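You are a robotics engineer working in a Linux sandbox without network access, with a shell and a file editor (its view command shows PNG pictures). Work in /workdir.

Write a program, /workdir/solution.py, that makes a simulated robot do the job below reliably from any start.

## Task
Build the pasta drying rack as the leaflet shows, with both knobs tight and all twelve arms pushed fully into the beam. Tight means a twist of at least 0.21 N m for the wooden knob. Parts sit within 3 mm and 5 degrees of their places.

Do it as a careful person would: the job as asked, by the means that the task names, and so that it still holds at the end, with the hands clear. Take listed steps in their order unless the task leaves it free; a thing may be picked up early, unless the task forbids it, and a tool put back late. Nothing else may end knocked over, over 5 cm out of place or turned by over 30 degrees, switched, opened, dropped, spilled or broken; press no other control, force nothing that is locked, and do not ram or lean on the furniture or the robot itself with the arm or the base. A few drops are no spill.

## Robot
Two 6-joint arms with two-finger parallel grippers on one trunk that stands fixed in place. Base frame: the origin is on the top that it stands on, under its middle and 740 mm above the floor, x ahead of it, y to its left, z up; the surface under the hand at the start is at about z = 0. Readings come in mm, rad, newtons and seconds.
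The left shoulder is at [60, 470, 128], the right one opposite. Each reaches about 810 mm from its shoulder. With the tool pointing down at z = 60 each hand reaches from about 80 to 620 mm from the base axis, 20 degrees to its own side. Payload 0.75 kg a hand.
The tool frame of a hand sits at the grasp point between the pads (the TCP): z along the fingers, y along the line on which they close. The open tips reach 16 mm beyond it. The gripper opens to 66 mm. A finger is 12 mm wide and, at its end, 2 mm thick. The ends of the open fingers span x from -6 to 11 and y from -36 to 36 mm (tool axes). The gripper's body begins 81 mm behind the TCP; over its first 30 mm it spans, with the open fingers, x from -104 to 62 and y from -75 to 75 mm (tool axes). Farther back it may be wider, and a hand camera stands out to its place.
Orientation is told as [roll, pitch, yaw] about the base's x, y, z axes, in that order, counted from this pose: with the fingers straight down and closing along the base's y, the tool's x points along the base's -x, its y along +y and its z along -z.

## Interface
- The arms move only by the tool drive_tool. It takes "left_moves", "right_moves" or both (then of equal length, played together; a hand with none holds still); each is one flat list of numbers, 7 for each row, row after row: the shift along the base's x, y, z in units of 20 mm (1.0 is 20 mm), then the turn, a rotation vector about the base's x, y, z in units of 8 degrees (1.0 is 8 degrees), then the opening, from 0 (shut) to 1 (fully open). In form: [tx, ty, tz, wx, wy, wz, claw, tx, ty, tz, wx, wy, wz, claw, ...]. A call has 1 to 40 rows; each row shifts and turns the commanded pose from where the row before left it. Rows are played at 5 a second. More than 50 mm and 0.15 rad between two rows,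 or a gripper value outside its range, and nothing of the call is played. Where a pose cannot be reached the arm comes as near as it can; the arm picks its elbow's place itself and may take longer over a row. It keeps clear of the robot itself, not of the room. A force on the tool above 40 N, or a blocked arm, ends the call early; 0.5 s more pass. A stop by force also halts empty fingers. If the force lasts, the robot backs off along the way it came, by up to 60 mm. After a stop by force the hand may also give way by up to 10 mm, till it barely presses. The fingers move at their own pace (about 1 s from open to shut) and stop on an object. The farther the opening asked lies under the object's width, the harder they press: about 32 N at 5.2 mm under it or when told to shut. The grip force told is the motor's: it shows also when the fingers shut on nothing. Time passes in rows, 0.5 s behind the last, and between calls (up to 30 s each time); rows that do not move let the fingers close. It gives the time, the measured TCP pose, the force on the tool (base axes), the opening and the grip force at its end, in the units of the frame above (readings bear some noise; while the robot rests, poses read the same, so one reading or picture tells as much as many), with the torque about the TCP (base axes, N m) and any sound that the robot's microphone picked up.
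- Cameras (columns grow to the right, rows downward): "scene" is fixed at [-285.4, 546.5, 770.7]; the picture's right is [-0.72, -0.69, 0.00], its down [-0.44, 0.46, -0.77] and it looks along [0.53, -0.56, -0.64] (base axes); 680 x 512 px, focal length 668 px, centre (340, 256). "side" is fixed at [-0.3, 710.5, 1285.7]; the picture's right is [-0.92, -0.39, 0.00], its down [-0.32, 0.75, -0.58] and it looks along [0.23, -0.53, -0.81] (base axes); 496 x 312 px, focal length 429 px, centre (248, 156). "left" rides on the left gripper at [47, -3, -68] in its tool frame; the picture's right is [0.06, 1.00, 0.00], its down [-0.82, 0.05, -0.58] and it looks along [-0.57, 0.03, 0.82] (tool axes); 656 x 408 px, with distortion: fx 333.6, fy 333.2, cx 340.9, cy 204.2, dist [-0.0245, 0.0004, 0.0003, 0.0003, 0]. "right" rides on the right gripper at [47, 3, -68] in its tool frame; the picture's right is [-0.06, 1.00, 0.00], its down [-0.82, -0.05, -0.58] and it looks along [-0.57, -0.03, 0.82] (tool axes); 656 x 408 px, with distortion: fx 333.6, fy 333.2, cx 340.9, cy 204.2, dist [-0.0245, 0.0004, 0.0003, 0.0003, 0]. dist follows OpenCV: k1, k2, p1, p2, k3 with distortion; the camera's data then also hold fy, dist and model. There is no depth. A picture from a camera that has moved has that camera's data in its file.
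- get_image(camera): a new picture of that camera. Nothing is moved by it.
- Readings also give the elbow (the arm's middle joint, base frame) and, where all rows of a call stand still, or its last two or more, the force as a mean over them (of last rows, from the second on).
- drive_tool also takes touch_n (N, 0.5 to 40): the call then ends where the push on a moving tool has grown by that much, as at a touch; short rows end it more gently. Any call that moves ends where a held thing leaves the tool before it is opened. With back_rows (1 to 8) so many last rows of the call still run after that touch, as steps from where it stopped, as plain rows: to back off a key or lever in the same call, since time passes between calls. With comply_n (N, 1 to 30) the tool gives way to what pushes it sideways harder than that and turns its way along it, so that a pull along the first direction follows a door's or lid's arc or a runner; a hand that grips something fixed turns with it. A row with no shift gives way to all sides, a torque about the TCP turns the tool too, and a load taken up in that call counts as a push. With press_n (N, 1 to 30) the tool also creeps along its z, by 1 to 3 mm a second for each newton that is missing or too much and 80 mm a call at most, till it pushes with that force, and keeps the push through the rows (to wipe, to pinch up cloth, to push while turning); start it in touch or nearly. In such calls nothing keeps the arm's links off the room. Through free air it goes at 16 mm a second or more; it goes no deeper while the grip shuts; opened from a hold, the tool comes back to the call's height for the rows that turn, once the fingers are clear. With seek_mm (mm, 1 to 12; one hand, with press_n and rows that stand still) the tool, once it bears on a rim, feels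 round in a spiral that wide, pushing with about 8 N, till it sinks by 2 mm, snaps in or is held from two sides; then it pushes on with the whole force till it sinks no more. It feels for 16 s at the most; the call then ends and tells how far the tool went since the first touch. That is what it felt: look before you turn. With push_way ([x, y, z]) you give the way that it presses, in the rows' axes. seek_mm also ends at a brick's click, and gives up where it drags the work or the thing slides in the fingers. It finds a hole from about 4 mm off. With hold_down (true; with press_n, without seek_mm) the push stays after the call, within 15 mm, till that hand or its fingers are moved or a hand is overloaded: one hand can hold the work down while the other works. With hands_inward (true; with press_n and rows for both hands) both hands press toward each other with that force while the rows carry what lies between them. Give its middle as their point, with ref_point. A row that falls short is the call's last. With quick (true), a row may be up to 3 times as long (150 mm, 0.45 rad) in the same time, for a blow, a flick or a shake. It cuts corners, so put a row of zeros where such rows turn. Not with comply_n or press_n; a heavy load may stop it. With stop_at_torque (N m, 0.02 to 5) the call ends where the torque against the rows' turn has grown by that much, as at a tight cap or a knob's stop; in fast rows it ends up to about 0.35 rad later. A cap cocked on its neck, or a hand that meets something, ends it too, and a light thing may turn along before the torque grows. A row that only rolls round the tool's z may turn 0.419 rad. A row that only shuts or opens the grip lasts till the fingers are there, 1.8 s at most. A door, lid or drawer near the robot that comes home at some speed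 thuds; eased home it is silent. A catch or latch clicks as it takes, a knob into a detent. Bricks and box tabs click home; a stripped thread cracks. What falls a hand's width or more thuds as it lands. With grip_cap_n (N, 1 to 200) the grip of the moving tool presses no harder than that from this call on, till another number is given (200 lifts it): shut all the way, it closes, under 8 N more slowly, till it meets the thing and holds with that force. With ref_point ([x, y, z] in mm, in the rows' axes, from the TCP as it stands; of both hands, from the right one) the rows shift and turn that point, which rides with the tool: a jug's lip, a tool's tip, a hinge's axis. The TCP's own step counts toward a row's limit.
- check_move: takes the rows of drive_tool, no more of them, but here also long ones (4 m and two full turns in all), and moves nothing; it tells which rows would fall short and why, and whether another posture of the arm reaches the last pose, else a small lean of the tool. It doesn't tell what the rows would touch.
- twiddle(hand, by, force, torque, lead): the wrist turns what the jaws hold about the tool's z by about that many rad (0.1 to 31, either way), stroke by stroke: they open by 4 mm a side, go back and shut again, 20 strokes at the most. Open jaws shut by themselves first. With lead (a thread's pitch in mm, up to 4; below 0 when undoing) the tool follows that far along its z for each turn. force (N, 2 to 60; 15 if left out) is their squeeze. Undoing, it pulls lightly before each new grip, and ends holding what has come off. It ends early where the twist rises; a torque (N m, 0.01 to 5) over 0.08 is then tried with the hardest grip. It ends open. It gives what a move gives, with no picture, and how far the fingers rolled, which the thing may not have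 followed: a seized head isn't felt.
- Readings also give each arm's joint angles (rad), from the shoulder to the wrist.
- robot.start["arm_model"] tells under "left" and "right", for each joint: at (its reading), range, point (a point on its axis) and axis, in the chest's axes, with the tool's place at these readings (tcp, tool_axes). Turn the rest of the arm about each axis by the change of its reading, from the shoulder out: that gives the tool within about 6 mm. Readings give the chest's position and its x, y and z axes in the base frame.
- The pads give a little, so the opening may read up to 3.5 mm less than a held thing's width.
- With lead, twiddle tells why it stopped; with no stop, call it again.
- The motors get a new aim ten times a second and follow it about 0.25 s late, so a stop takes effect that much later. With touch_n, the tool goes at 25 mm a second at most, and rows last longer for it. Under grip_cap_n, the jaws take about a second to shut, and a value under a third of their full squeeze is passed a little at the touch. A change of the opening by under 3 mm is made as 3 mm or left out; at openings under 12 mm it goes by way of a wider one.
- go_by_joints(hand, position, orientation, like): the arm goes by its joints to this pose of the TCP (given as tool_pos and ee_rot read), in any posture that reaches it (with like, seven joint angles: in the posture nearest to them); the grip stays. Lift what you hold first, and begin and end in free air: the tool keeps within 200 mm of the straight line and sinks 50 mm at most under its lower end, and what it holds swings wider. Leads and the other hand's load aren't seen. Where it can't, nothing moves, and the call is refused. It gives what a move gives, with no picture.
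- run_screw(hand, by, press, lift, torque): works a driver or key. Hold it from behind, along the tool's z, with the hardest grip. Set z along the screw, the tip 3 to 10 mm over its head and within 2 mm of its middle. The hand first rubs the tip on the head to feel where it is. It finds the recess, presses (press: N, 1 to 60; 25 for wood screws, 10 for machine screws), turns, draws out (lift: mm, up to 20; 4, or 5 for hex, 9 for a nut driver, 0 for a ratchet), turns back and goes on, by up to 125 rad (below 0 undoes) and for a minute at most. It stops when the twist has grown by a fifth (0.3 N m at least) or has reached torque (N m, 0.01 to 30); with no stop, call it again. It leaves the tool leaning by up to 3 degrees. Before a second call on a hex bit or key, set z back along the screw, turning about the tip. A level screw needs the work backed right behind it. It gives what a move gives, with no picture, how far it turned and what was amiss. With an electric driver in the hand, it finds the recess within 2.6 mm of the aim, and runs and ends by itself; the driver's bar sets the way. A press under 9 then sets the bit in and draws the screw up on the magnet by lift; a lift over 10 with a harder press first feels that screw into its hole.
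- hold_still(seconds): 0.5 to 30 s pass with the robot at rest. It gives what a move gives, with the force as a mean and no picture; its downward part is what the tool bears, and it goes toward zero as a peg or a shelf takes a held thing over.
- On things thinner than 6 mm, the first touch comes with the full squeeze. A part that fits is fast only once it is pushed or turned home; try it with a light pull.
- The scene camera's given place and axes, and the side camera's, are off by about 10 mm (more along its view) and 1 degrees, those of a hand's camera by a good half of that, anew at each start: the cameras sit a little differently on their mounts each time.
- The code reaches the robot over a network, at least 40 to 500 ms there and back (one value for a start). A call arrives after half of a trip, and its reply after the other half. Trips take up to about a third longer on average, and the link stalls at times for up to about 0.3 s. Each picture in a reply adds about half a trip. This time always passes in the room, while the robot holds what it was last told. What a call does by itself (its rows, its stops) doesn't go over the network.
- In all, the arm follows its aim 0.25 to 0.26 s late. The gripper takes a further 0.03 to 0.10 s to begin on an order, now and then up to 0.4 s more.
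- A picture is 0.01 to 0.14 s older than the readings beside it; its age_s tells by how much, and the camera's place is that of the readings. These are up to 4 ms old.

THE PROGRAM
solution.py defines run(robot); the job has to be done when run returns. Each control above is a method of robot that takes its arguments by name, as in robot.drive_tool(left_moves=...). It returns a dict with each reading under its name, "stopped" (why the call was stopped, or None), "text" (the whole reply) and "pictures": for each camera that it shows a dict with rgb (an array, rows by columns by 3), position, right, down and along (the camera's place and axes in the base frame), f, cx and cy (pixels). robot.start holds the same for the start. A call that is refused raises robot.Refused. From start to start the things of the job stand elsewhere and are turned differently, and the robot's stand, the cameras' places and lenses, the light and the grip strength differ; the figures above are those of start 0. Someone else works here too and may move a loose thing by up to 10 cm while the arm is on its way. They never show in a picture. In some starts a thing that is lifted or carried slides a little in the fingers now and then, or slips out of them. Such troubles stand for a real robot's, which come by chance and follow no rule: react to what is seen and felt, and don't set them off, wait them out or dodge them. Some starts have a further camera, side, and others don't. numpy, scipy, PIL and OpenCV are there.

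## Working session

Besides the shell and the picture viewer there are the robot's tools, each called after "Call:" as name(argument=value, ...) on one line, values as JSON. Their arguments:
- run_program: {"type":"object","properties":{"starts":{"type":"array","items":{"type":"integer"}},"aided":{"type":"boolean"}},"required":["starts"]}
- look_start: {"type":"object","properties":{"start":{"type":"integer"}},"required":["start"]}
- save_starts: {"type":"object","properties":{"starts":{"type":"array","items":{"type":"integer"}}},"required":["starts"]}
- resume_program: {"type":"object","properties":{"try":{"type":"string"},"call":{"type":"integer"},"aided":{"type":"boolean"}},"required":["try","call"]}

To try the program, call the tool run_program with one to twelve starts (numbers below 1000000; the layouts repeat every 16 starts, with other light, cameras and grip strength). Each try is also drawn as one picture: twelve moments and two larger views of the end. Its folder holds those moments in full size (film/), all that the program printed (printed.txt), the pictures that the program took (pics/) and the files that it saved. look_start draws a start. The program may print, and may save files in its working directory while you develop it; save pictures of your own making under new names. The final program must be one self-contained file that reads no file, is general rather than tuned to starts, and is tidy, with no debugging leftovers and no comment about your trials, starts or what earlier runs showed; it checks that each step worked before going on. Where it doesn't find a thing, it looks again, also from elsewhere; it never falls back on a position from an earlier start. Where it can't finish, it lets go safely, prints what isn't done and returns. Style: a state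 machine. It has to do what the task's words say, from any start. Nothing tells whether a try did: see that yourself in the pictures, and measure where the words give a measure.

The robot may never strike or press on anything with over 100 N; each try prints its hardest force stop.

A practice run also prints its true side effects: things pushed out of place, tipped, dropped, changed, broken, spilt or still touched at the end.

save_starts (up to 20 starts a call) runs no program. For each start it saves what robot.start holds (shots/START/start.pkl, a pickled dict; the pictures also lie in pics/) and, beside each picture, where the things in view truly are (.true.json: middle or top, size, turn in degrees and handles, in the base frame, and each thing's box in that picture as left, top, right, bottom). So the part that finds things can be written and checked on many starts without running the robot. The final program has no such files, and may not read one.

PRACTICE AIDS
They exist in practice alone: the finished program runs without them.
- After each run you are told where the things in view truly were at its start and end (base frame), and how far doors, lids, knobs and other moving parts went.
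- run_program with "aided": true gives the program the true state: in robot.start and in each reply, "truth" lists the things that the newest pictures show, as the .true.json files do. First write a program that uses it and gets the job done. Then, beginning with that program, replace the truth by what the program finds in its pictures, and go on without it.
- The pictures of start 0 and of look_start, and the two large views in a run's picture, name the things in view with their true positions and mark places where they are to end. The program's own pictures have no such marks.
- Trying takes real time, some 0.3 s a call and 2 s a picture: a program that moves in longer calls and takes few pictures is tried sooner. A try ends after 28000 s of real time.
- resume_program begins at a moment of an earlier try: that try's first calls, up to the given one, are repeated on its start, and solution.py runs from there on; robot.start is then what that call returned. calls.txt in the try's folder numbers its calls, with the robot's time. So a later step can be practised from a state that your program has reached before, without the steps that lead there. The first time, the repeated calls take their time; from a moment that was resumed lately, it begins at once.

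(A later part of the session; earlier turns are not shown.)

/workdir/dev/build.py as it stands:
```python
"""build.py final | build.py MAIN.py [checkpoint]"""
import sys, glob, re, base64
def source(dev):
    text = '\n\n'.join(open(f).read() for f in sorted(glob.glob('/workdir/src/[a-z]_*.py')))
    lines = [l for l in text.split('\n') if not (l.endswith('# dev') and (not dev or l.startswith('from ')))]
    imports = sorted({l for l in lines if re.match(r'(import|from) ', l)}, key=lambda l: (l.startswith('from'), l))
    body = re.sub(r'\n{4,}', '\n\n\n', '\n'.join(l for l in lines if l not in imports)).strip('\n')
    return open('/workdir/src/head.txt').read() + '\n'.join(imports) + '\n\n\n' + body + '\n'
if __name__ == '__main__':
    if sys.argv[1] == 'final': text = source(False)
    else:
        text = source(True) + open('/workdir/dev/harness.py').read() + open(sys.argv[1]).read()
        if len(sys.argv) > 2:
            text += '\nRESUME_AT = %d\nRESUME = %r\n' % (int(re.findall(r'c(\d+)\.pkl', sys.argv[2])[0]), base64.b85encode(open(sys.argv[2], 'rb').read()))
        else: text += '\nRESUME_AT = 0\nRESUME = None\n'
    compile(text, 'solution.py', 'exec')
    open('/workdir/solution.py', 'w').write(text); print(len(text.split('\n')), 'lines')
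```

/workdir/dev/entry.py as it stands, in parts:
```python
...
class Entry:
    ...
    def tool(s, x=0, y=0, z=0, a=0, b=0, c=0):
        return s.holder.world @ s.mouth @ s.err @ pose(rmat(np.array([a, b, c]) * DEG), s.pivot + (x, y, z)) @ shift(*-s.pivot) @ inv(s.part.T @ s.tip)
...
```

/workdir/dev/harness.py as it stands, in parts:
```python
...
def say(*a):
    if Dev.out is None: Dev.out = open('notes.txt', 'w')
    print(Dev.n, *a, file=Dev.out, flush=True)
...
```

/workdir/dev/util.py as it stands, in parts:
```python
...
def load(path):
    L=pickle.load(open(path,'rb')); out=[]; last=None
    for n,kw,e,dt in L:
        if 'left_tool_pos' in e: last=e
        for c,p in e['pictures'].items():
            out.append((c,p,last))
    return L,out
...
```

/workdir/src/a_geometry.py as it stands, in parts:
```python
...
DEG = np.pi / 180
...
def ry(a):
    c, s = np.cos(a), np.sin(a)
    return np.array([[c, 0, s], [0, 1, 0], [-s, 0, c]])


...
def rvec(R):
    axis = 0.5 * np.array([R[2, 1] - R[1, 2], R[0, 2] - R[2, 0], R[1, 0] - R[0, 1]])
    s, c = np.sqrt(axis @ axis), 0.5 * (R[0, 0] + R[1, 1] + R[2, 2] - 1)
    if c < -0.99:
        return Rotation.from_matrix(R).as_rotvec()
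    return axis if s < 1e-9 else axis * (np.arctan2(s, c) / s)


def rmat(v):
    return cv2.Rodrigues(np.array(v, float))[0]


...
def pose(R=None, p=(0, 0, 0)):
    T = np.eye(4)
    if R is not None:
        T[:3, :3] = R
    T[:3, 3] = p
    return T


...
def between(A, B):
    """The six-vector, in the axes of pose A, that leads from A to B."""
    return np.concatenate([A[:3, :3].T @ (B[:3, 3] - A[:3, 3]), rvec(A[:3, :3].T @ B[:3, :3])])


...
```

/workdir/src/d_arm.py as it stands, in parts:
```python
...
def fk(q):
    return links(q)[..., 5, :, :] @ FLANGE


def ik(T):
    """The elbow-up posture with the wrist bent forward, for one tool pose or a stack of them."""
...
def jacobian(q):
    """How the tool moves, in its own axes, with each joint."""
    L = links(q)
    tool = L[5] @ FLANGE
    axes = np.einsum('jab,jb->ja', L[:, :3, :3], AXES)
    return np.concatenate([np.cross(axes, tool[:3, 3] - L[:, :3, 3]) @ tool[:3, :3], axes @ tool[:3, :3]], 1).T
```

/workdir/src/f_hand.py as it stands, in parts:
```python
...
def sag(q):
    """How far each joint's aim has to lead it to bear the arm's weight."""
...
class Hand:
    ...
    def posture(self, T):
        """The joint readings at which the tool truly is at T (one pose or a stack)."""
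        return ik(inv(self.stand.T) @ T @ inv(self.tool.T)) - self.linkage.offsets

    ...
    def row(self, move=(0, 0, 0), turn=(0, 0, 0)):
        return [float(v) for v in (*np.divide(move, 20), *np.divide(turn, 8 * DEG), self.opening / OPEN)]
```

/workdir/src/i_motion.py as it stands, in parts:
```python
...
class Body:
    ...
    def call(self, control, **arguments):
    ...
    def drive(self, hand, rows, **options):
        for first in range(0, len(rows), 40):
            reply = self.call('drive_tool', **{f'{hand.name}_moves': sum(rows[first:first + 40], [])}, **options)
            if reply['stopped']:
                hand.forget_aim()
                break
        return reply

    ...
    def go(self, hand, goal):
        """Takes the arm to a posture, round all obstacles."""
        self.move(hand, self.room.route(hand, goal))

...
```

View /workdir/tmp/m.png

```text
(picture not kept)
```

```bash
cd /workdir && cat > dev/t16.py <<'EOF'
import sys,pickle
sys.path.insert(0,'/workdir/src'); import notes
from f_hand import *
np.set_printoptions(precision=2,suppress=True,linewidth=200)
def readq(e,h):
    side=1 if h=='left' else -1
    q=np.array(e[h+'_joint angles'],float)[[0,1,3,4,5,6]]*[-side,1,1,-side,1,-side]
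    told=pose(Rotation.from_euler('xyz',e[h+'_ee_rot']).as_matrix()@ry(np.pi),np.array(e[h+'_tool_pos'])-(60,470*side,128))
    w=np.array([1,1,1,200,200,200])/300; J=w[:,None]*jacobian(q)
    return q+np.linalg.solve(J.T@J+np.eye(6),J.T@(w*between(fk(q),told)))
def chain(runs):
    L=[]
    for r in runs:
        l=pickle.load(open(f'/workdir/runs/{r}/log.pkl','rb'))
        L=[x for x in L if x[0]<=l[0][0]]+(l[1:] if L else l)
    return L
def track(L,h):
    q=readq(L[0][3],h); T=fk(q+sag(q)); out=[]
    for n,c,kw,e in L[1:]:
        if h+'_moves' not in kw: continue
        A=[ik(T)]
        for r in np.reshape(kw[h+'_moves'],(-1,7)):
            T=pose(rmat(r[3:6]*8*DEG)@T[:3,:3],T[:3,3]+20*r[:3]); A.append(ik(T))
        q1=readq(e,h); out.append((n,np.array(A),q,q1,e)); q=q1
        if e['stopped']: T=fk(q)
    return out
if __name__=='__main__':
    for n,A,q0,q1,e in track(chain(sys.argv[2:]),sys.argv[1]):
        print(n,'%2d'%(len(A)-1),'daim',(A[-1]-A[0])/DEG,'dq',(q1-q0)/DEG,'lead',(A[-1]-q1-sag(q1))/DEG,e[sys.argv[1]+'_ft_force'][2])
EOF
cd dev && python3 t16.py right 006_start14 007_start14 008_start14 | awk '$1<130' | cut -c1-190
```

```text
1 11 daim [ 31.68  16.1    1.32  34.2  -31.66  79.62] dq [ 31.35  15.75   1.38  33.68 -31.38  79.47] lead [ 0.34  0.65 -0.02  0.34 -0.24  0.15] 1.9
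3 10 daim [ 11.8    4.86  -3.67 -24.02 -11.21  77.59] dq [ 11.95   5.16  -3.42 -23.5  -11.54  77.41] lead [ 0.19  0.45 -0.25 -0.05  0.13  0.34] 0.2
5 10 daim [ -5.38 -11.89  -3.41  12.55  43.3  -58.3 ] dq [ -5.15 -11.17  -3.38  12.42  43.05 -57.73] lead [-0.05 -0.52 -0.34 -0.    0.29 -0.24] -4.7
7 17 daim [ -29.06    4.27   -0.34  -46.62   10.53 -145.45] dq [ -28.81    3.49   -0.53  -46.     10.52 -145.29] lead [-0.3   0.29 -0.18 -0.36  0.27 -0.39] -2.9
9 12 daim [  0.97  13.83 -14.    -6.42 -32.96 -66.45] dq [  0.49  13.69 -13.31  -6.55 -32.58 -66.57] lead [ 0.19  0.73 -0.79 -0.19 -0.02 -0.27] -3.2
11 19 daim [ -7.26 -26.6   23.26  31.1   19.54 120.55] dq [ -6.8  -25.8   22.22  30.57  19.33 119.99] lead [-0.27 -0.53  0.21  0.15  0.15  0.29] 2.2
25 25 daim [  48.94   66.81  -60.48   -0.16   -7.7  -131.82] dq [  48.51   65.5   -58.26   -0.08   -8.5  -131.5 ] lead [ 0.17  1.71 -2.01  0.08  0.96 -0.03] -1.5
27  5 daim [ 0.12  1.81  5.72 -0.62 -5.93  0.52] dq [ 0.19  2.54  3.79 -0.51 -5.16  0.22] lead [ 0.1   1.   -0.08 -0.02  0.19  0.28] 4.7
29  5 daim [-0.12  0.7   3.96  0.1  -5.07  0.32] dq [-0.    0.61  3.85 -0.04 -5.05  0.3 ] lead [-0.02  1.09  0.02  0.12  0.17  0.3 ] 4.8
30  1 daim [-0.17  0.28  0.15  0.28 -0.21 -0.17] dq [ 0.    0.12  0.7   0.03 -0.68  0.03] lead [-0.2   1.25 -0.53  0.37  0.63  0.09] 3.8
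31  1 daim [0. 0. 0. 0. 0. 0.] dq [-0.02  0.17 -0.05  0.19  0.11 -0.06] lead [-0.17  1.08 -0.48  0.18  0.53  0.14] 0.4
32  7 daim [ 0.06 -3.86 -7.54 -0.02  9.78 -0.07] dq [ 0.02 -1.82 -7.22  0.09  9.66  0.04] lead [-0.14 -0.97 -0.79  0.06  0.65  0.03] -7.4
33 14 daim [ 24.5  -27.23  48.93  -0.09 -21.29 114.38] dq [ 24.17 -27.49  47.9   -0.03 -20.68 114.19] lead [ 0.2  -1.07  0.2   0.    0.04  0.21] -2.4
35  5 daim [ 0.12  4.85  3.16 -0.37 -6.95  0.26] dq [ 0.21  3.28  3.2  -0.36 -7.1   0.43] lead [ 0.11  0.53  0.13 -0.01  0.19  0.03] 2.7
36  1 daim [-0.3   1.19  0.51  0.23 -1.32 -0.3 ] dq [-0.    1.37  0.28  0.01 -0.81 -0.  ] lead [-0.19  0.36  0.35  0.2  -0.32 -0.26] 2.3
37  1 daim [0. 0. 0. 0. 0. 0.] dq [-0.01  0.04  0.03 -0.   -0.1  -0.  ] lead [-0.18  0.32  0.31  0.21 -0.22 -0.26] 3.2
38  7 daim [ 0.23 -7.01 -6.61  0.03 12.14  0.01] dq [ 0.04 -5.55 -6.05  0.28 11.81 -0.18] lead [ 0.01 -1.17 -0.2  -0.05  0.11 -0.07] -6.3
40 14 daim [-56.27 -20.11  25.22   0.58  -4.77  35.7 ] dq [-55.81 -21.06  25.11   0.47  -4.84  35.73] lead [-0.46 -0.55 -0.1   0.06  0.18 -0.1 ] -0.3
42  5 daim [-0.49  4.8   4.07  0.03 -8.03 -1.14] dq [-0.71  3.88  3.63  0.11 -7.65 -0.93] lead [-0.24  0.41  0.31 -0.02 -0.19 -0.32] 4.7
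44  5 daim [ 0.28  2.99  2.86  0.03 -6.26 -0.04] dq [-0.01  3.23  2.69  0.03 -6.01 -0.47] lead [ 0.06  0.19  0.45 -0.01 -0.44  0.11] 4.8
45  1 daim [0. 0. 0. 0. 0. 0.] dq [-0.02 -0.02  0.07  0.09 -0.07  0.01] lead [ 0.08  0.21  0.38 -0.11 -0.37  0.1 ] 7.3
46  6 daim [-0.04 -7.66 -6.49 -0.01 12.75  0.03] dq [ 0.04 -6.53 -5.78  0.01 12.09  0.17] lead [ 0.   -0.96 -0.28 -0.12  0.28 -0.04] -6.8
47 12 daim [ 21.14  41.62 -58.89  -0.66  18.05  99.24] dq [ 20.9   40.54 -58.72  -0.63  18.17  98.9 ] lead [ 0.25  0.72 -0.41 -0.15  0.16  0.3 ] -3.3
49  4 daim [ 0.26  1.32  2.77 -0.4  -3.42  0.18] dq [ 0.38  1.33  2.12 -0.49 -3.09  0.18] lead [ 0.13  0.72  0.25 -0.06 -0.18  0.29] 3.7
51  1 daim [ 0.02  0.89 -1.14  0.32 -0.41 -0.  ] dq [ 0.01  0.76 -0.23  0.2  -0.57  0.03] lead [ 0.14  0.86 -0.67  0.06 -0.01  0.26] -0.9
52  1 daim [ 0.01  0.29  1.2  -0.02 -0.33 -0.03] dq [ 0.06  0.19  0.54 -0.03 -0.63  0.16] lead [ 0.08  0.96 -0.01  0.08  0.29  0.07] 3.1
53  1 daim [-0.15  0.18 -0.44  0.03  0.11 -0.27] dq [-0.01  0.23 -0.01 -0.04  0.02 -0.08] lead [-0.06  0.92 -0.44  0.14  0.38 -0.12] -0.8
54  7 daim [-0.    0.24  0.81 -0.01 -0.78  0.02] dq [-0.14  0.25  0.11  0.33 -0.3  -0.11] lead [ 0.08  0.91  0.25 -0.2  -0.1   0.  ] 7.2
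55  5 daim [-0.01  0.44  0.3  -0.01 -0.02  0.01] dq [ 0.16  0.03  0.41 -0.01 -0.66  0.03] lead [-0.08  1.31  0.14 -0.2   0.54 -0.02] 7.5
57  7 daim [-1.5  -4.2   1.73  3.78 -1.72 -2.59] dq [-1.45 -1.78  1.68  3.61 -1.05 -2.71] lead [-0.13 -1.12  0.19 -0.05 -0.12  0.1 ] -2.5
59  1 daim [-0.23 -1.14  1.77 -0.43 -1.64  0.13] dq [-0.1  -0.81  1.27 -0.15 -1.29  0.04] lead [-0.25 -1.45  0.69 -0.33 -0.47  0.19] -1.7
60  1 daim [-0.12 -0.2   0.81 -0.24 -0.88  0.08] dq [-0.14 -0.27  0.85 -0.23 -1.05  0.06] lead [-0.23 -1.38  0.66 -0.34 -0.3   0.21] -3.2
61  1 daim [ 0.07  0.95  0.15  0.09 -0.13  0.01] dq [-0.06 -0.06  0.88 -0.05 -0.82 -0.03] lead [-0.09 -0.38 -0.07 -0.21  0.39  0.25] -0.7
62  8 daim [ 0.01  0.65  0.44 -0.02 -0.73 -0.04] dq [ 0.03 -0.01  0.29 -0.04 -0.35  0.01] lead [-0.11  0.28  0.07 -0.19  0.    0.21] 2.6
63  5 daim [ 0.01  0.35  0.33 -0.29  0.01  0.02] dq [ 0.04 -0.    0.52 -0.06 -0.44  0.01] lead [-0.14  0.63 -0.12 -0.42  0.46  0.22] 0.1
65  6 daim [-0.29 -2.9  -1.55  0.63  2.1  -0.03] dq [-0.17 -1.26 -1.1   0.07  2.26  0.21] lead [-0.26 -1.02 -0.55  0.14  0.3  -0.02] -5.9
67  5 daim [-0.02  1.76  1.2   0.3  -1.43  0.36] dq [-0.03 -0.08  0.31  0.42 -1.18  0.19] lead [-0.25  0.82  0.34  0.03  0.05  0.15] 6.8
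68  1 daim [ 0.06  0.8   0.27 -0.41 -0.15  0.02] dq [ 0.01  0.53  0.17  0.04 -0.23 -0.41] lead [-0.21  1.09  0.43 -0.43  0.13  0.58] 7.5
69  1 daim [ 0.05  0.28  0.09 -0.45  0.2   0.64] dq [ 0.09  0.01  0.   -0.24  0.01  0.13] lead [-0.24  1.36  0.52 -0.64  0.32  1.09] 8.2
70  1 daim [-0.12  0.36  0.22 -0.08 -0.27  0.27] dq [ 0.1   0.    0.   -0.2   0.    0.26] lead [-0.46  1.72  0.74 -0.52  0.05  1.09] 11.6
71  6 daim [ 0.02  0.27  0.4   0.   -0.68 -0.07] dq [ 0.04  0.11  0.01 -0.02 -0.18  0.51] lead [-0.48  1.87  1.13 -0.5  -0.45  0.51] 17.2
72  5 daim [ 0.02  0.45  0.28 -0.27  0.06 -0.  ] dq [ 0.08 -0.07  0.4  -0.   -0.69  0.02] lead [-0.54  2.39  1.01 -0.77  0.3   0.49] 20.8
74 11 daim [-4.21 -6.45  6.87 12.15 -7.24 -9.26] dq [-4.27 -3.42  7.4  11.32 -6.8  -9.02] lead [-0.48 -0.67  0.48  0.01 -0.13  0.24] -1.4
76  9 daim [ -3.75  -3.71   9.25  12.32  -8.46 -10.99] dq [ -4.12  -3.2    9.    11.96  -8.03 -10.29] lead [-0.11 -1.23  0.72  0.32 -0.56 -0.45] -3.6
77  1 daim [ 0.62 -0.37  0.54  0.34 -0.92 -0.77] dq [ 0.21 -0.55  0.92  0.63 -1.4  -1.19] lead [ 0.3  -1.05  0.34  0.03 -0.09 -0.03] -4.4
78  1 daim [ 0.12  1.47 -1.14 -0.41  0.49  0.47] dq [ 0.11 -0.01 -0.31 -0.    0.18 -0.18] lead [ 0.3   0.43 -0.49 -0.38  0.23  0.62] -1.6
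79 10 daim [ 0.01  0.37  1.22  0.32 -0.93 -0.54] dq [ 0.1   0.21  0.61 -0.02 -0.97 -0.01] lead [ 0.22  0.6   0.12 -0.04  0.27  0.09] 4.3
80  7 daim [ 0.01  0.32  0.34 -1.68  0.11  0.01] dq [ 0.17 -0.02  0.07 -0.63 -0.01  0.4 ] lead [ 0.06  0.94  0.39 -1.09  0.39 -0.3 ] 7.3
82  6 daim [-0.49 -2.93 -1.57  1.47  2.17  1.06] dq [-0.23 -0.99 -0.67  0.22  2.31  0.41] lead [-0.2  -1.   -0.51  0.15  0.25  0.35] -7.1
84  5 daim [-0.1   1.41  1.69  0.41 -1.65 -0.37] dq [-0.16  0.    0.68  0.43 -1.09 -0.24] lead [-0.14  0.41  0.5   0.13 -0.32  0.21] 2.8
85  1 daim [ 0.2   0.44  0.31 -0.03 -0.46 -0.38] dq [ 0.01  0.15  0.62  0.17 -0.93 -0.28] lead [ 0.05  0.7   0.19 -0.07  0.15  0.11] 3.4
86  1 daim [ 0.2   0.28 -1.2  -0.34  0.98  0.07] dq [ 0.04  0.32 -0.48 -0.27  0.65  0.  ] lead [ 0.21  0.67 -0.54 -0.14  0.47  0.18] 0.3
87  1 daim [ 0.09  0.09  1.18  0.2  -1.03 -0.12] dq [-0.01  0.18  0.17 -0.04 -0.2  -0.13] lead [ 0.31  0.58  0.47  0.1  -0.35  0.18] 3.6
88  6 daim [ 0.01  0.38  0.29  0.28 -0.63 -0.48] dq [ 0.13  0.14  0.21  0.2  -0.61 -0.09] lead [ 0.19  0.83  0.55  0.18 -0.38 -0.21] 10.0
89  7 daim [ 0.01  0.42  0.32 -1.67  0.12  0.  ] dq [ 0.14 -0.21  0.3  -0.29 -0.5   0.21] lead [ 0.05  1.46  0.57 -1.19  0.24 -0.41] 13.2
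91  7 daim [-0.44 -2.85 -2.03  0.82  2.44  1.49] dq [-0.42 -0.36 -0.97 -0.4   2.5   0.53] lead [ 0.02 -1.03 -0.5   0.02  0.18  0.55] -7.2
93  4 daim [-0.14 -0.43  1.93  0.85 -1.67 -0.88] dq [-0.1  -0.54  1.48  1.   -1.59 -0.76] lead [-0.02 -0.93 -0.05 -0.13  0.1   0.43] -3.8
94  1 daim [ 0.01  1.53 -1.13 -0.51  0.03 -0.08] dq [-0.01  0.01 -0.42 -0.22 -0.01 -0.46] lead [ 0.    0.59 -0.76 -0.42  0.15  0.81] 0.3
95  1 daim [ 0.07  0.31  1.03 -0.17 -0.04  0.65] dq [-0.01  0.3   0.   -0.27 -0.09  1.11] lead [ 0.08  0.6   0.27 -0.31  0.2   0.35] 3.8
96  1 daim [ 0.14  0.13  0.37  0.4  -0.17 -1.16] dq [-0.    0.06  0.49  0.01 -0.26 -0.64] lead [ 0.23  0.67  0.15  0.08  0.29 -0.16] 4.2
97  6 daim [ 0.02  0.38  0.3   0.33 -0.64 -0.39] dq [-0.    0.12  0.08  0.12 -0.16 -0.26] lead [ 0.25  0.94  0.36  0.3  -0.19 -0.29] 6.7
98  7 daim [ 0.02  0.39  0.32 -1.66  0.11 -0.  ] dq [-0.01 -0.01  0.12  0.08 -0.26 -0.4 ] lead [ 0.28  1.35  0.57 -1.44  0.18  0.12] 12.0
100  7 daim [ 0.02 -2.72 -2.35  0.32  2.47  1.83] dq [ 0.14 -0.29 -1.49 -1.29  2.56  1.46] lead [ 0.16 -1.09 -0.28  0.17  0.08  0.49] -7.4
102  4 daim [ 0.76  1.39 -0.37 -1.38 -0.81  1.66] dq [ 0.67 -0.04 -0.08 -0.63 -0.82  1.22] lead [ 0.26  0.35 -0.57 -0.57  0.09  0.92] 0.7
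103  1 daim [-0.02  0.45 -0.03 -0.56 -0.03  0.16] dq [ 0.08  0.23 -0.11 -0.44 -0.07  0.1 ] lead [ 0.17  0.57 -0.48 -0.69  0.13  0.98] 0.5
104  1 daim [-0.21  0.2   0.63 -0.09  0.01  0.03] dq [ 0.05 -0.03  0.29 -0.43 -0.35  0.41] lead [-0.09  0.8  -0.14 -0.35  0.49  0.6 ] 3.7
105  1 daim [-0.28  0.33 -0.18  0.71  0.23 -0.81] dq [-0.15  0.24  0.01  0.4   0.02 -0.58] lead [-0.22  0.89 -0.34 -0.04  0.7   0.38] 2.0
106  8 daim [ 0.01  0.37  0.87  0.25 -0.89 -0.52] dq [-0.05  0.2   0.29  0.3  -0.12 -0.2 ] lead [-0.17  1.06  0.24 -0.09 -0.07  0.06] 7.3
107  7 daim [-0.    0.35  0.34 -1.53  0.12 -0.02] dq [ 0.03 -0.   -0.01 -0.1  -0.06 -0.13] lead [-0.2   1.41  0.58 -1.52  0.11  0.17] 13.5
109  6 daim [-0.24 -2.88 -1.95  0.69  2.33  1.6 ] dq [-0.23 -0.18 -1.01 -0.92  2.1   1.19] lead [-0.21 -1.28 -0.36  0.09  0.34  0.57] -7.8
111  4 daim [ 0.34 -0.84  2.19  0.66 -1.98 -0.29] dq [-0.06 -0.83  1.41  0.82 -1.4  -0.28] lead [ 0.19 -1.3   0.42 -0.08 -0.24  0.56] -4.2
112  1 daim [ 0.29  1.39  0.13 -0.5  -0.5  -0.2 ] dq [ 0.36 -0.08  0.51 -0.3  -1.03  0.24] lead [ 0.12  0.16  0.03 -0.27  0.3   0.13] 2.2
113  1 daim [-0.4   0.24 -1.25 -0.01  1.05 -0.56] dq [-0.01  0.01 -0.5  -0.09  0.63 -0.8 ] lead [-0.27  0.4  -0.72 -0.19  0.71  0.37] -2.0
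114  1 daim [-0.17  0.35  1.17  0.23 -0.89  0.52] dq [-0.17  0.18  0.3   0.05 -0.39  0.27] lead [-0.28  0.56  0.15 -0.01  0.21  0.61] 4.5
115  6 daim [ 0.02  0.38  0.32  0.32 -0.71 -0.55] dq [-0.12  0.29  0.18  0.23 -0.25 -0.12] lead [-0.13  0.65  0.29  0.08 -0.25  0.18] 6.8
116  7 daim [ 0.01  0.36  0.33 -1.53  0.13 -0.  ] dq [ 0.04  0.01  0.01 -0.22 -0.16 -0.39] lead [-0.16  1.    0.61 -1.23  0.04  0.57] 10.6
118  6 daim [ 0.41 -2.73 -2.26  0.21  2.5   1.79] dq [ 0.17 -0.61 -1.16 -1.11  2.19  2.11] lead [ 0.08 -1.12 -0.49  0.09  0.36  0.25] -8.7
120  4 daim [ 0.43  1.6  -0.19 -0.61 -0.82  0.36] dq [ 0.29 -0.08 -0.04 -0.05 -0.6  -0.1 ] lead [ 0.21  0.55 -0.63 -0.47  0.14  0.71] 1.0
121  1 daim [ 0.1   0.7   0.45 -0.42 -0.32  0.21] dq [ 0.09  0.67 -0.04 -0.53 -0.3   0.23] lead [ 0.23  0.59 -0.14 -0.37  0.11  0.69] 3.8
122  1 daim [ 0.02  0.02  0.68  0.17  0.08 -0.04] dq [ 0.03  0.11  0.25 -0.06 -0.05  0.36] lead [ 0.22  0.5   0.29 -0.14  0.24  0.28] 3.9
123  1 daim [-0.04  0.03  0.01  0.38 -0.21 -0.8 ] dq [-0.04  0.01  0.4   0.47 -0.33 -0.59] lead [ 0.22  0.52 -0.1  -0.23  0.36  0.07] 2.4
124  6 daim [-0.    0.37  0.32  0.27 -0.66 -0.47] dq [-0.02  0.01  0.11  0.31 -0.35 -0.7 ] lead [ 0.23  0.88  0.11 -0.27  0.05  0.3 ] 6.4
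125  7 daim [-0.    0.39  0.32 -1.45  0.13 -0.01] dq [ 0.16  0.03 -0.1  -0.54 -0.04  0.27] lead [ 0.07  1.24  0.53 -1.18  0.23  0.02] 11.1
127  6 daim [-0.11 -2.86 -1.93  1.12  2.24  1.13] dq [-0.09 -0.32 -1.21 -0.37  2.3   1.02] lead [ 0.05 -1.3  -0.18  0.31  0.17  0.13] -7.5
129  4 daim [-0.32 -0.35  2.19  0.67 -2.14 -1.03] dq [-0.31 -0.41  1.5   0.98 -1.59 -1.19] lead [ 0.04 -1.25  0.51 -0.   -0.38  0.29] -3.4
```

```bash
cd /workdir && cat dev/entry.py > dev/e11.py; cat >> dev/e11.py <<'EOF'
def main(robot, b):
    for h in b.room.hands: h.course = h.q; h.push = np.zeros(6)
    e = Entry(b, b.pl, b.S[0]); hand = e.hand
    b.go(hand, hand.posture(e.tool(z=70))); q0 = hand.q.copy()
    def do(d, tag):
        A, B = fk(hand.aim), fk(hand.aim + np.array(d) * DEG); hand.aim = hand.aim + np.array(d) * DEG; q = hand.q
        b.drive(hand, [hand.row(B[:3, 3] - A[:3, 3], rvec(B[:3, :3] @ A[:3, :3].T))])
        say('STEP', tag, 'dq', (hand.q - q) / DEG, 'lead', (hand.aim - hand.q - sag(hand.q)) / DEG)
    for k in (1, .4, .15):
        do(np.array([0, -1.1, 1.8, 0, -.7, 0]) * k, 'rad%.1f' % k); q = hand.q; b.call('hold_still', seconds=1); say('STEP hold', (hand.q - q) / DEG); do(np.zeros(6), 'zero'); do(np.zeros(6), 'zero')
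    for j in range(6):
        for s in [1] * (9 if j == 1 else 6) + [-1] * (9 if j == 1 else 6):
            do(np.eye(6)[j] * .3 * s, 'j%d%+d' % (j, s))
EOF
python3 dev/build.py dev/e11.py runs/007_start14/c0046.pkl && cd dev && python3 dry.py 14 007_start14
```

```text
1632 lines
calls 137 real 0 s, cpu 1 s
```

Call:
resume_program(try="007_start14", call=46)

```text
start 14: the program ran to its end; ended at 176 s after 91 calls; force stops 0; side effects: pr foot1 is still touched; picture: runs/013_start14/film.png
truly, at the start (base frame, mm): rack base middle [316.0, -107.0, 15.0], turned 100.0 degrees; cross foot middle [282.0, 63.0, 15.0], turned -5.0 degrees; rack post middle [367.0, -6.0, 15.0], turned -91.0 degrees; cross foot middle [331.0, -337.0, 15.0], turned -3.0 degrees; rack post middle [379.0, -258.0, 15.0], turned -90.0 degrees; rack beam middle [301.0, 151.0, 13.0], turned 90.0 degrees; drying arm middle [262.0, 286.0, 19.0], turned -92.0 degrees; drying arm middle [302.0, 284.0, 19.0], turned -92.0 degrees; drying arm middle [342.0, 283.0, 19.0], turned -92.0 degrees; drying arm middle [382.0, 281.0, 19.0], turned -92.0 degrees; drying arm middle [422.0, 279.0, 19.0], turned -92.0 degrees; drying arm middle [462.0, 278.0, 19.0], turned -92.0 degrees; drying arm middle [253.0, -504.0, 19.0], turned -100.0 degrees; drying arm middle [292.0, -511.0, 19.0], turned -100.0 degrees; drying arm middle [332.0, -518.0, 19.0], turned -100.0 degrees; drying arm middle [371.0, -524.0, 19.0], turned -100.0 degrees
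truly, at the end (base frame, mm): rack base middle [316.0, -107.0, 15.0], turned 100.0 degrees; cross foot middle [282.0, 63.0, 15.0], turned -5.0 degrees; rack post middle [117.0, -69.0, 15.0], turned 179.0 degrees; cross foot middle [414.0, -93.0, 96.0], turned -81.0 degrees; rack post middle [379.0, -258.0, 15.0], turned -90.0 degrees; rack beam middle [301.0, 151.0, 13.0], turned 90.0 degrees; drying arm middle [262.0, 286.0, 19.0], turned -92.0 degrees; drying arm middle [302.0, 284.0, 19.0], turned -92.0 degrees; drying arm middle [342.0, 283.0, 19.0], turned -92.0 degrees; drying arm middle [382.0, 281.0, 19.0], turned -92.0 degrees; drying arm middle [422.0, 279.0, 19.0], turned -92.0 degrees; drying arm middle [462.0, 278.0, 19.0], turned -92.0 degrees; drying arm middle [253.0, -504.0, 19.0], turned -100.0 degrees; drying arm middle [292.0, -511.0, 19.0], turned -100.0 degrees; drying arm middle [332.0, -518.0, 19.0], turned -100.0 degrees; drying arm middle [371.0, -524.0, 19.0], turned -100.0 degrees
calls 137 real 66 s, cpu 1 s
```

```bash
cd /workdir && grep -E "STEP" runs/013_start14/notes.txt | cut -d' ' -f3- | sed 's/  */ /g' | cut -c1-200
```

```text
rad1.0 dq [ 0.08 0.15 0.71 -0.03 -0.18 0.11] lead [ 0.2 -0.46 0.5 -0.11 -0.23 0.46]
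hold [ 0.01 -0.02 0.09 0. -0.03 0. ]
zero dq [ 0. -0.04 0.11 0. -0.09 0. ] lead [ 0.19 -0.4 0.31 -0.11 -0.11 0.46]
zero dq [ 0. -0.04 0.03 -0. -0.01 -0. ] lead [ 0.19 -0.36 0.28 -0.11 -0.11 0.46]
rad0.4 dq [ 0.01 0. 0.46 0. -0.11 -0.01] lead [ 0.18 -0.81 0.53 -0.11 -0.28 0.47]
hold [ 0.01 -0.02 0.02 -0. -0.02 0.04]
zero dq [-0. -0.04 0.07 0. -0.02 -0. ] lead [ 0.17 -0.75 0.44 -0.11 -0.23 0.43]
zero dq [ 0.01 -0.02 0.02 0. 0. 0. ] lead [ 0.16 -0.73 0.42 -0.11 -0.23 0.43]
rad0.1 dq [ 0.01 -0.01 0.28 0.01 -0.12 0. ] lead [ 0.16 -0.89 0.41 -0.12 -0.21 0.43]
hold [ 0.01 -0.02 -0.01 -0.06 -0.01 0. ]
zero dq [ 0.01 -0.04 0.1 0. -0.1 0. ] lead [ 0.14 -0.83 0.31 -0.06 -0.11 0.42]
zero dq [ 0. -0.05 0.03 -0. -0. -0. ] lead [ 0.14 -0.78 0.29 -0.06 -0.11 0.42]
j0+1 dq [ 0.28 -0.03 0.1 0.01 0.02 0.23] lead [ 0.16 -0.75 0.18 -0.07 -0.12 0.2 ]
j0+1 dq [ 0.29 0.01 -0.02 -0.01 -0.03 0.29] lead [ 0.17 -0.76 0.2 -0.07 -0.1 -0.09]
j0+1 dq [ 0.17 -0.03 0.46 0.02 -0.51 -0.17] lead [ 0.3 -0.73 -0.26 -0.09 0.41 0.08]
j0+1 dq [ 0.29 -0.06 -0.15 0.05 0.4 0. ] lead [ 0.31 -0.68 -0.11 -0.14 0.02 0.08]
j0+1 dq [ 0.3 -0.02 0.13 -0.01 -0.37 0. ] lead [ 0.3 -0.65 -0.24 -0.13 0.39 0.07]
j0+1 dq [ 0.28 0. -0.02 0.02 0.1 0.06] lead [ 0.32 -0.66 -0.22 -0.15 0.28 0.02]
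j0-1 dq [ 0.04 -0.02 -0. -0.02 0.01 -0.16] lead [-0.01 -0.64 -0.22 -0.13 0.27 0.18]
j0-1 dq [-0.07 -0.02 -0.02 -0.09 0.18 0.17] lead [-0.24 -0.62 -0.2 -0.04 0.09 0.01]
j0-1 dq [-0.4 -0.07 0.03 -0.08 -0.08 0. ] lead [-0.15 -0.56 -0.23 0.04 0.17 0.01]
j0-1 dq [-0.3 0.02 -0.11 0.08 -0.01 -0.19] lead [-0.15 -0.58 -0.13 -0.04 0.18 0.2 ]
j0-1 dq [-0.25 -0.01 0. 0.01 0.11 0.01] lead [-0.2 -0.56 -0.13 -0.05 0.07 0.19]
j0-1 dq [-0.44 0.01 -0.1 0.08 0.03 -0.01] lead [-0.05 -0.57 -0.02 -0.13 0.04 0.21]
j1+1 dq [-0.01 -0.01 -0. 0.01 -0.12 0.01] lead [-0.04 -0.26 -0.02 -0.14 0.16 0.19]
j1+1 dq [ 0. -0.03 0.18 -0.09 -0.15 0. ] lead [-0.04 0.07 -0.2 -0.05 0.31 0.19]
j1+1 dq [-0.01 0.02 0.08 0.02 -0.16 -0.01] lead [-0.03 0.35 -0.28 -0.07 0.47 0.19]
j1+1 dq [ 0.02 -0.01 0.34 -0.01 -0.11 0.01] lead [-0.05 0.67 -0.62 -0.06 0.58 0.19]
j1+1 dq [ 0.01 0.01 0. -0.08 -0. 0. ] lead [-0.06 0.96 -0.62 0.02 0.59 0.18]
j1+1 dq [-0.01 0.34 -0.02 -0.03 0.1 -0. ] lead [-0.04 0.92 -0.6 0.05 0.49 0.19]
j1+1 dq [-0. 0.57 -0.19 0.02 0.22 0. ] lead [-0.04 0.65 -0.41 0.02 0.27 0.18]
j1+1 dq [-0. 0.01 -0.01 -0. -0.01 -0. ] lead [-0.04 0.94 -0.41 0.02 0.28 0.18]
j1+1 dq [-0. 0.7 -0.17 -0.02 0.11 0.01] lead [-0.04 0.55 -0.24 0.04 0.17 0.18]
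j1-1 dq [-0.01 -0.02 -0.12 -0.01 0.17 -0. ] lead [-0.02 0.27 -0.12 0.05 -0. 0.18]
j1-1 dq [ 0. -0.01 -0.13 0.17 -0.01 -0.02] lead [-0.03 -0.02 0.01 -0.12 0.01 0.2 ]
j1-1 dq [ 0. 0.01 -0.02 -0.15 -0.09 0. ] lead [-0.03 -0.33 0.02 0.03 0.09 0.2 ]
j1-1 dq [ 0. 0. -0. 0.08 -0. -0. ] lead [-0.03 -0.63 0.02 -0.05 0.09 0.2 ]
j1-1 dq [-0. -0.05 0.12 0.03 -0.21 -0. ] lead [-0.03 -0.89 -0.1 -0.07 0.31 0.2 ]
j1-1 dq [-0. -0. 0.01 -0.01 0.12 0.02] lead [-0.03 -1.19 -0.11 -0.06 0.18 0.18]
j1-1 dq [-0. -0.44 0.1 -0.01 -0.11 -0.02] lead [-0.02 -1.05 -0.21 -0.06 0.29 0.21]
j1-1 dq [ 0.01 -0.41 0.16 -0. -0.01 0. ] lead [-0.03 -0.94 -0.36 -0.06 0.31 0.2 ]
j1-1 dq [-0.01 -0.26 0.18 0.03 -0.08 0.01] lead [-0.02 -0.99 -0.55 -0.08 0.38 0.19]
j2+1 dq [-0.01 -0.21 0.08 -0.01 -0.03 -0.01] lead [-0.01 -0.78 -0.33 -0.07 0.41 0.2 ]
j2+1 dq [ 0.02 -0.04 0.16 0.06 -0.01 0. ] lead [-0.03 -0.75 -0.18 -0.13 0.42 0.19]
j2+1 dq [-0.03 0.02 0.31 -0.01 -0.04 -0.08] lead [-0. -0.76 -0.19 -0.12 0.46 0.28]
j2+1 dq [-0. -0.06 0.43 -0.07 -0.1 0. ] lead [-0. -0.71 -0.32 -0.05 0.56 0.27]
j2+1 dq [ 0.02 -0.06 0.3 0.02 -0.01 0.09] lead [-0.02 -0.65 -0.32 -0.07 0.57 0.19]
j2+1 dq [-0.01 0.01 0.19 -0.11 0.01 -0.03] lead [-0.01 -0.66 -0.22 0.05 0.56 0.22]
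j2-1 dq [ 0. -0.03 -0.03 0.09 0.27 0. ] lead [-0.01 -0.64 -0.49 -0.04 0.29 0.22]
j2-1 dq [-0.01 0.02 -0.37 0.03 0.03 0.03] lead [-0.01 -0.66 -0.42 -0.07 0.26 0.19]
j2-1 dq [ 0.01 -0.07 0.01 0. -0.04 -0.01] lead [-0.02 -0.59 -0.73 -0.07 0.29 0.2 ]
j2-1 dq [-0.01 -0.03 -0.21 0.01 -0.02 -0.07] lead [-0.02 -0.55 -0.82 -0.08 0.32 0.27]
j2-1 dq [-0.01 0. -0.72 0. 0.04 -0.01] lead [-0.01 -0.55 -0.4 -0.08 0.28 0.28]
j2-1 dq [-0.01 0. -0.05 0.04 0.02 -0. ] lead [ 0. -0.55 -0.65 -0.12 0.26 0.28]
j3+1 dq [-0.01 -0.03 -0. 0.02 0. -0. ] lead [ 0.01 -0.53 -0.64 0.16 0.26 0.28]
j3+1 dq [ 0.01 0. -0.03 0.5 -0.02 0.07] lead [-0. -0.53 -0.62 -0.04 0.28 0.21]
j3+1 dq [ 0.01 -0.04 0. -0.02 -0.02 0. ] lead [-0.01 -0.49 -0.62 0.27 0.3 0.21]
j3+1 dq [-0.02 -0.03 -0.03 0.61 -0.12 -0.01] lead [ 0.01 -0.46 -0.59 -0.04 0.42 0.21]
j3+1 dq [-0.01 -0.01 -0.01 0.02 -0.06 -0. ] lead [ 0.02 -0.45 -0.58 0.24 0.48 0.22]
j3+1 dq [ 0.04 0. 0. 0.48 -0.01 0. ] lead [-0.03 -0.45 -0.59 0.05 0.49 0.22]
j3-1 dq [-0.03 -0.01 -0.1 -0.1 0.21 -0. ] lead [ 0. -0.44 -0.49 -0.14 0.28 0.22]
j3-1 dq [-0. -0.01 -0. 0. 0.01 0. ] lead [ 0. -0.43 -0.48 -0.44 0.28 0.22]
j3-1 dq [ 0. -0.02 0.02 -0.71 -0.2 0.03] lead [-0. -0.41 -0.5 -0.03 0.48 0.19]
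j3-1 dq [-0.01 -0.01 -0.01 -0. 0. -0. ] lead [ 0. -0.4 -0.5 -0.33 0.48 0.19]
j3-1 dq [-0.06 -0.02 0. -0.08 0.17 -0.11] lead [ 0.06 -0.38 -0.5 -0.55 0.3 0.3 ]
j3-1 dq [ 0. -0.01 -0.51 -0.69 0.3 -0. ] lead [ 0.06 -0.37 0.01 -0.16 0.01 0.3 ]
j4+1 dq [ 0.01 -0.02 -0. -0.05 0.01 0. ] lead [ 0.05 -0.35 0.01 -0.11 0.3 0.3 ]
j4+1 dq [-0.01 -0. 0. -0.04 0. -0. ] lead [ 0.06 -0.35 0.01 -0.07 0.6 0.3 ]
j4+1 dq [ 0. 0.01 0.02 -0.02 0.65 0.01] lead [ 0.06 -0.37 -0.01 -0.05 0.25 0.3 ]
j4+1 dq [ 0. -0. 0.01 0. 0.01 0. ] lead [ 0.06 -0.36 -0.01 -0.05 0.54 0.3 ]
j4+1 dq [-0. -0.06 0.29 -0.09 0.48 0.01] lead [ 0.06 -0.31 -0.31 0.04 0.36 0.29]
j4+1 dq [ 0. -0.01 0.01 0. 0.01 0. ] lead [ 0.06 -0.3 -0.31 0.04 0.65 0.29]
j4-1 dq [ 0.01 -0. 0. 0.01 0.18 0.01] lead [ 0.05 -0.3 -0.32 0.03 0.16 0.28]
j4-1 dq [ 0.01 -0.01 -0. 0.01 -0.39 -0.02] lead [ 0.04 -0.28 -0.31 0.02 0.26 0.3 ]
j4-1 dq [-0.01 -0.02 -0.02 0.06 -0.02 0.01] lead [ 0.05 -0.26 -0.29 -0.04 -0.02 0.29]
j4-1 dq [-0. -0.01 -0.01 0.02 -0.57 -0.01] lead [ 0.05 -0.25 -0.28 -0.05 0.25 0.3 ]
j4-1 dq [-0. -0.01 -0. 0. 0. 0. ] lead [ 0.05 -0.24 -0.28 -0.05 -0.05 0.3 ]
j4-1 dq [ 0.01 -0.01 -0.04 0.02 -0.62 -0.02] lead [ 0.04 -0.23 -0.24 -0.07 0.27 0.31]
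j5+1 dq [-0.01 -0.01 0.03 -0.11 -0.01 0.53] lead [ 0.05 -0.22 -0.27 0.04 0.28 0.08]
j5+1 dq [ 0. -0.04 0.03 -0. -0.01 0. ] lead [ 0.05 -0.18 -0.3 0.04 0.29 0.38]
j5+1 dq [ 0.01 0.01 0.02 0.09 -0.12 0.38] lead [ 0.05 -0.19 -0.32 -0.05 0.4 0.3 ]
j5+1 dq [ 0. -0.05 0.09 0. -0.05 0. ] lead [ 0.05 -0.15 -0.41 -0.05 0.45 0.6 ]
j5+1 dq [ 0.01 -0. -0.02 -0.01 0.26 0.56] lead [ 0.03 -0.14 -0.39 -0.04 0.19 0.34]
j5+1 dq [ 0. -0.01 -0. 0.02 -0. 0.36] lead [ 0.03 -0.13 -0.39 -0.07 0.2 0.28]
j5-1 dq [ 0. -0. -0.01 0. -0. 0. ] lead [ 0.03 -0.13 -0.38 -0.07 0.2 -0.02]
j5-1 dq [-0.01 -0.01 0.01 -0.13 -0.08 -0.21] lead [ 0.04 -0.12 -0.39 0.06 0.28 -0.11]
j5-1 dq [-0.01 -0. -0.01 0.11 -0.13 -0.41] lead [ 0.04 -0.12 -0.39 -0.05 0.41 -0.01]
j5-1 dq [ 0. 0.02 0.01 0. -0.05 0. ] lead [ 0.04 -0.13 -0.39 -0.05 0.46 -0.31]
j5-1 dq [-0. -0. -0.01 0.09 0.27 -0.4 ] lead [ 0.04 -0.13 -0.38 -0.15 0.2 -0.2 ]
j5-1 dq [ 0. -0.03 0.03 -0.17 -0.08 -0.28] lead [ 0.04 -0.1 -0.41 0.02 0.28 -0.22]
```

```bash
cd /workdir && cat > dev/t17.py <<'EOF'
from t16 import *
import glob
def old(r):
    l=pickle.load(open(f'/workdir/runs/{r}/log.pkl','rb'))
    return l if isinstance(l[0][0],int) else [(i,n,kw,e) for i,(n,kw,e,dt) in enumerate(l)]
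sets={'14':chain(['006_start14','007_start14']),'5':chain(['006_start5'])}
for r in ['002_start0','003_start1','003_start12','003_start3','003_start6','004_start10']:
    try: sets[r]=old(r)
    except Exception as ex: print(r,ex)
for k,L in sets.items():
  for h in ('left','right'):
    tr=[t for t in track(L,h) if t[0]<53 or k!='14']
    s=k+' '+h
    for j in range(6):
        X=[];Y=[]
        for n,A,q0,q1,e in tr:
            d=A[-1,j]-A[max(len(A)-4,0),j]
            if abs(q1[j]-q0[j])>1.5*DEG and abs(d)>.5*DEG and not e['stopped'] and 'reach' not in e['text']:
                g=sag(q1)[j]/DEG; X.append([np.sign(d),g]); Y.append((A[-1,j]-q1[j])/DEG-g)
        X=np.array(X);Y=np.array(Y)
        if len(Y)<5: continue
        p,m=Y[X[:,0]>0],Y[X[:,0]<0]
        if len(p) and len(m): s+=' | %.2f±%.2f'%((np.median(p)+np.median(m))/2,(np.median(p)-np.median(m))/2)
        if j==1 and k in('14','5','004_start10') and h=='right':
            o=np.argsort(X[:,1]); print('   ',' '.join('%.2f:%+.2f'%(X[i,1],Y[i]) for i in o))
    print(s)
EOF
cd dev && python3 t17.py
```

```text
004_start10 [Errno 2] No such file or directory: '/workdir/runs/004_start10/log.pkl'
14 left | 0.04±0.21 | -0.01±0.78 | -0.01±0.41 | 0.04±0.09 | -0.11±-0.03 | -0.05±0.39
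    -1.26:+1.00 -1.26:-0.97 -1.25:+1.71 -1.18:+0.64 -0.91:+0.53 -0.89:-1.07 -0.89:-1.17 -0.77:+0.73 -0.70:+0.45 -0.61:+0.19 -0.60:+0.65 -0.59:+0.41 -0.57:-0.96 -0.56:-0.55 -0.45:-0.52 -0.32:-0.53
14 right | -0.04±0.24 | -0.16±0.80 | -0.10±0.23 | -0.02±0.17 | 0.21±0.06 | -0.00±0.25
5 left | 0.13±0.10 | 0.01±0.78 | -0.18±0.51 | 0.13±0.28 | 0.10±0.27 | 0.14±0.19
    -0.94:+0.77 -0.86:+0.26 -0.81:+0.41 -0.78:+0.60 -0.70:+0.22 -0.67:+0.67 -0.61:+0.32 -0.56:-0.68 -0.42:-0.41 -0.34:-0.73
5 right | 0.06±0.13 | -0.13±0.54 | -0.02±0.34 | -0.04±0.16 | 0.24±0.07 | 0.01±0.13
002_start0 leftTraceback (most recent call last):
  File "/workdir/dev/t17.py", line 12, in <module>
    tr=[t for t in track(L,h) if t[0]<53 or k!='14']
                   ~~~~~^^^^^
  File "/workdir/dev/t16.py", line 24, in track
    q1=readq(e,h); out.append((n,np.array(A),q,q1,e)); q=q1
  File "/workdir/dev/t16.py", line 7, in readq
    q=np.array(e[h+'_joint angles'],float)[[0,1,3,4,5,6]]*[-side,1,1,-side,1,-side]
               ~^^^^^^^^^^^^^^^^^^^
KeyError: 'right_joint angles'
```

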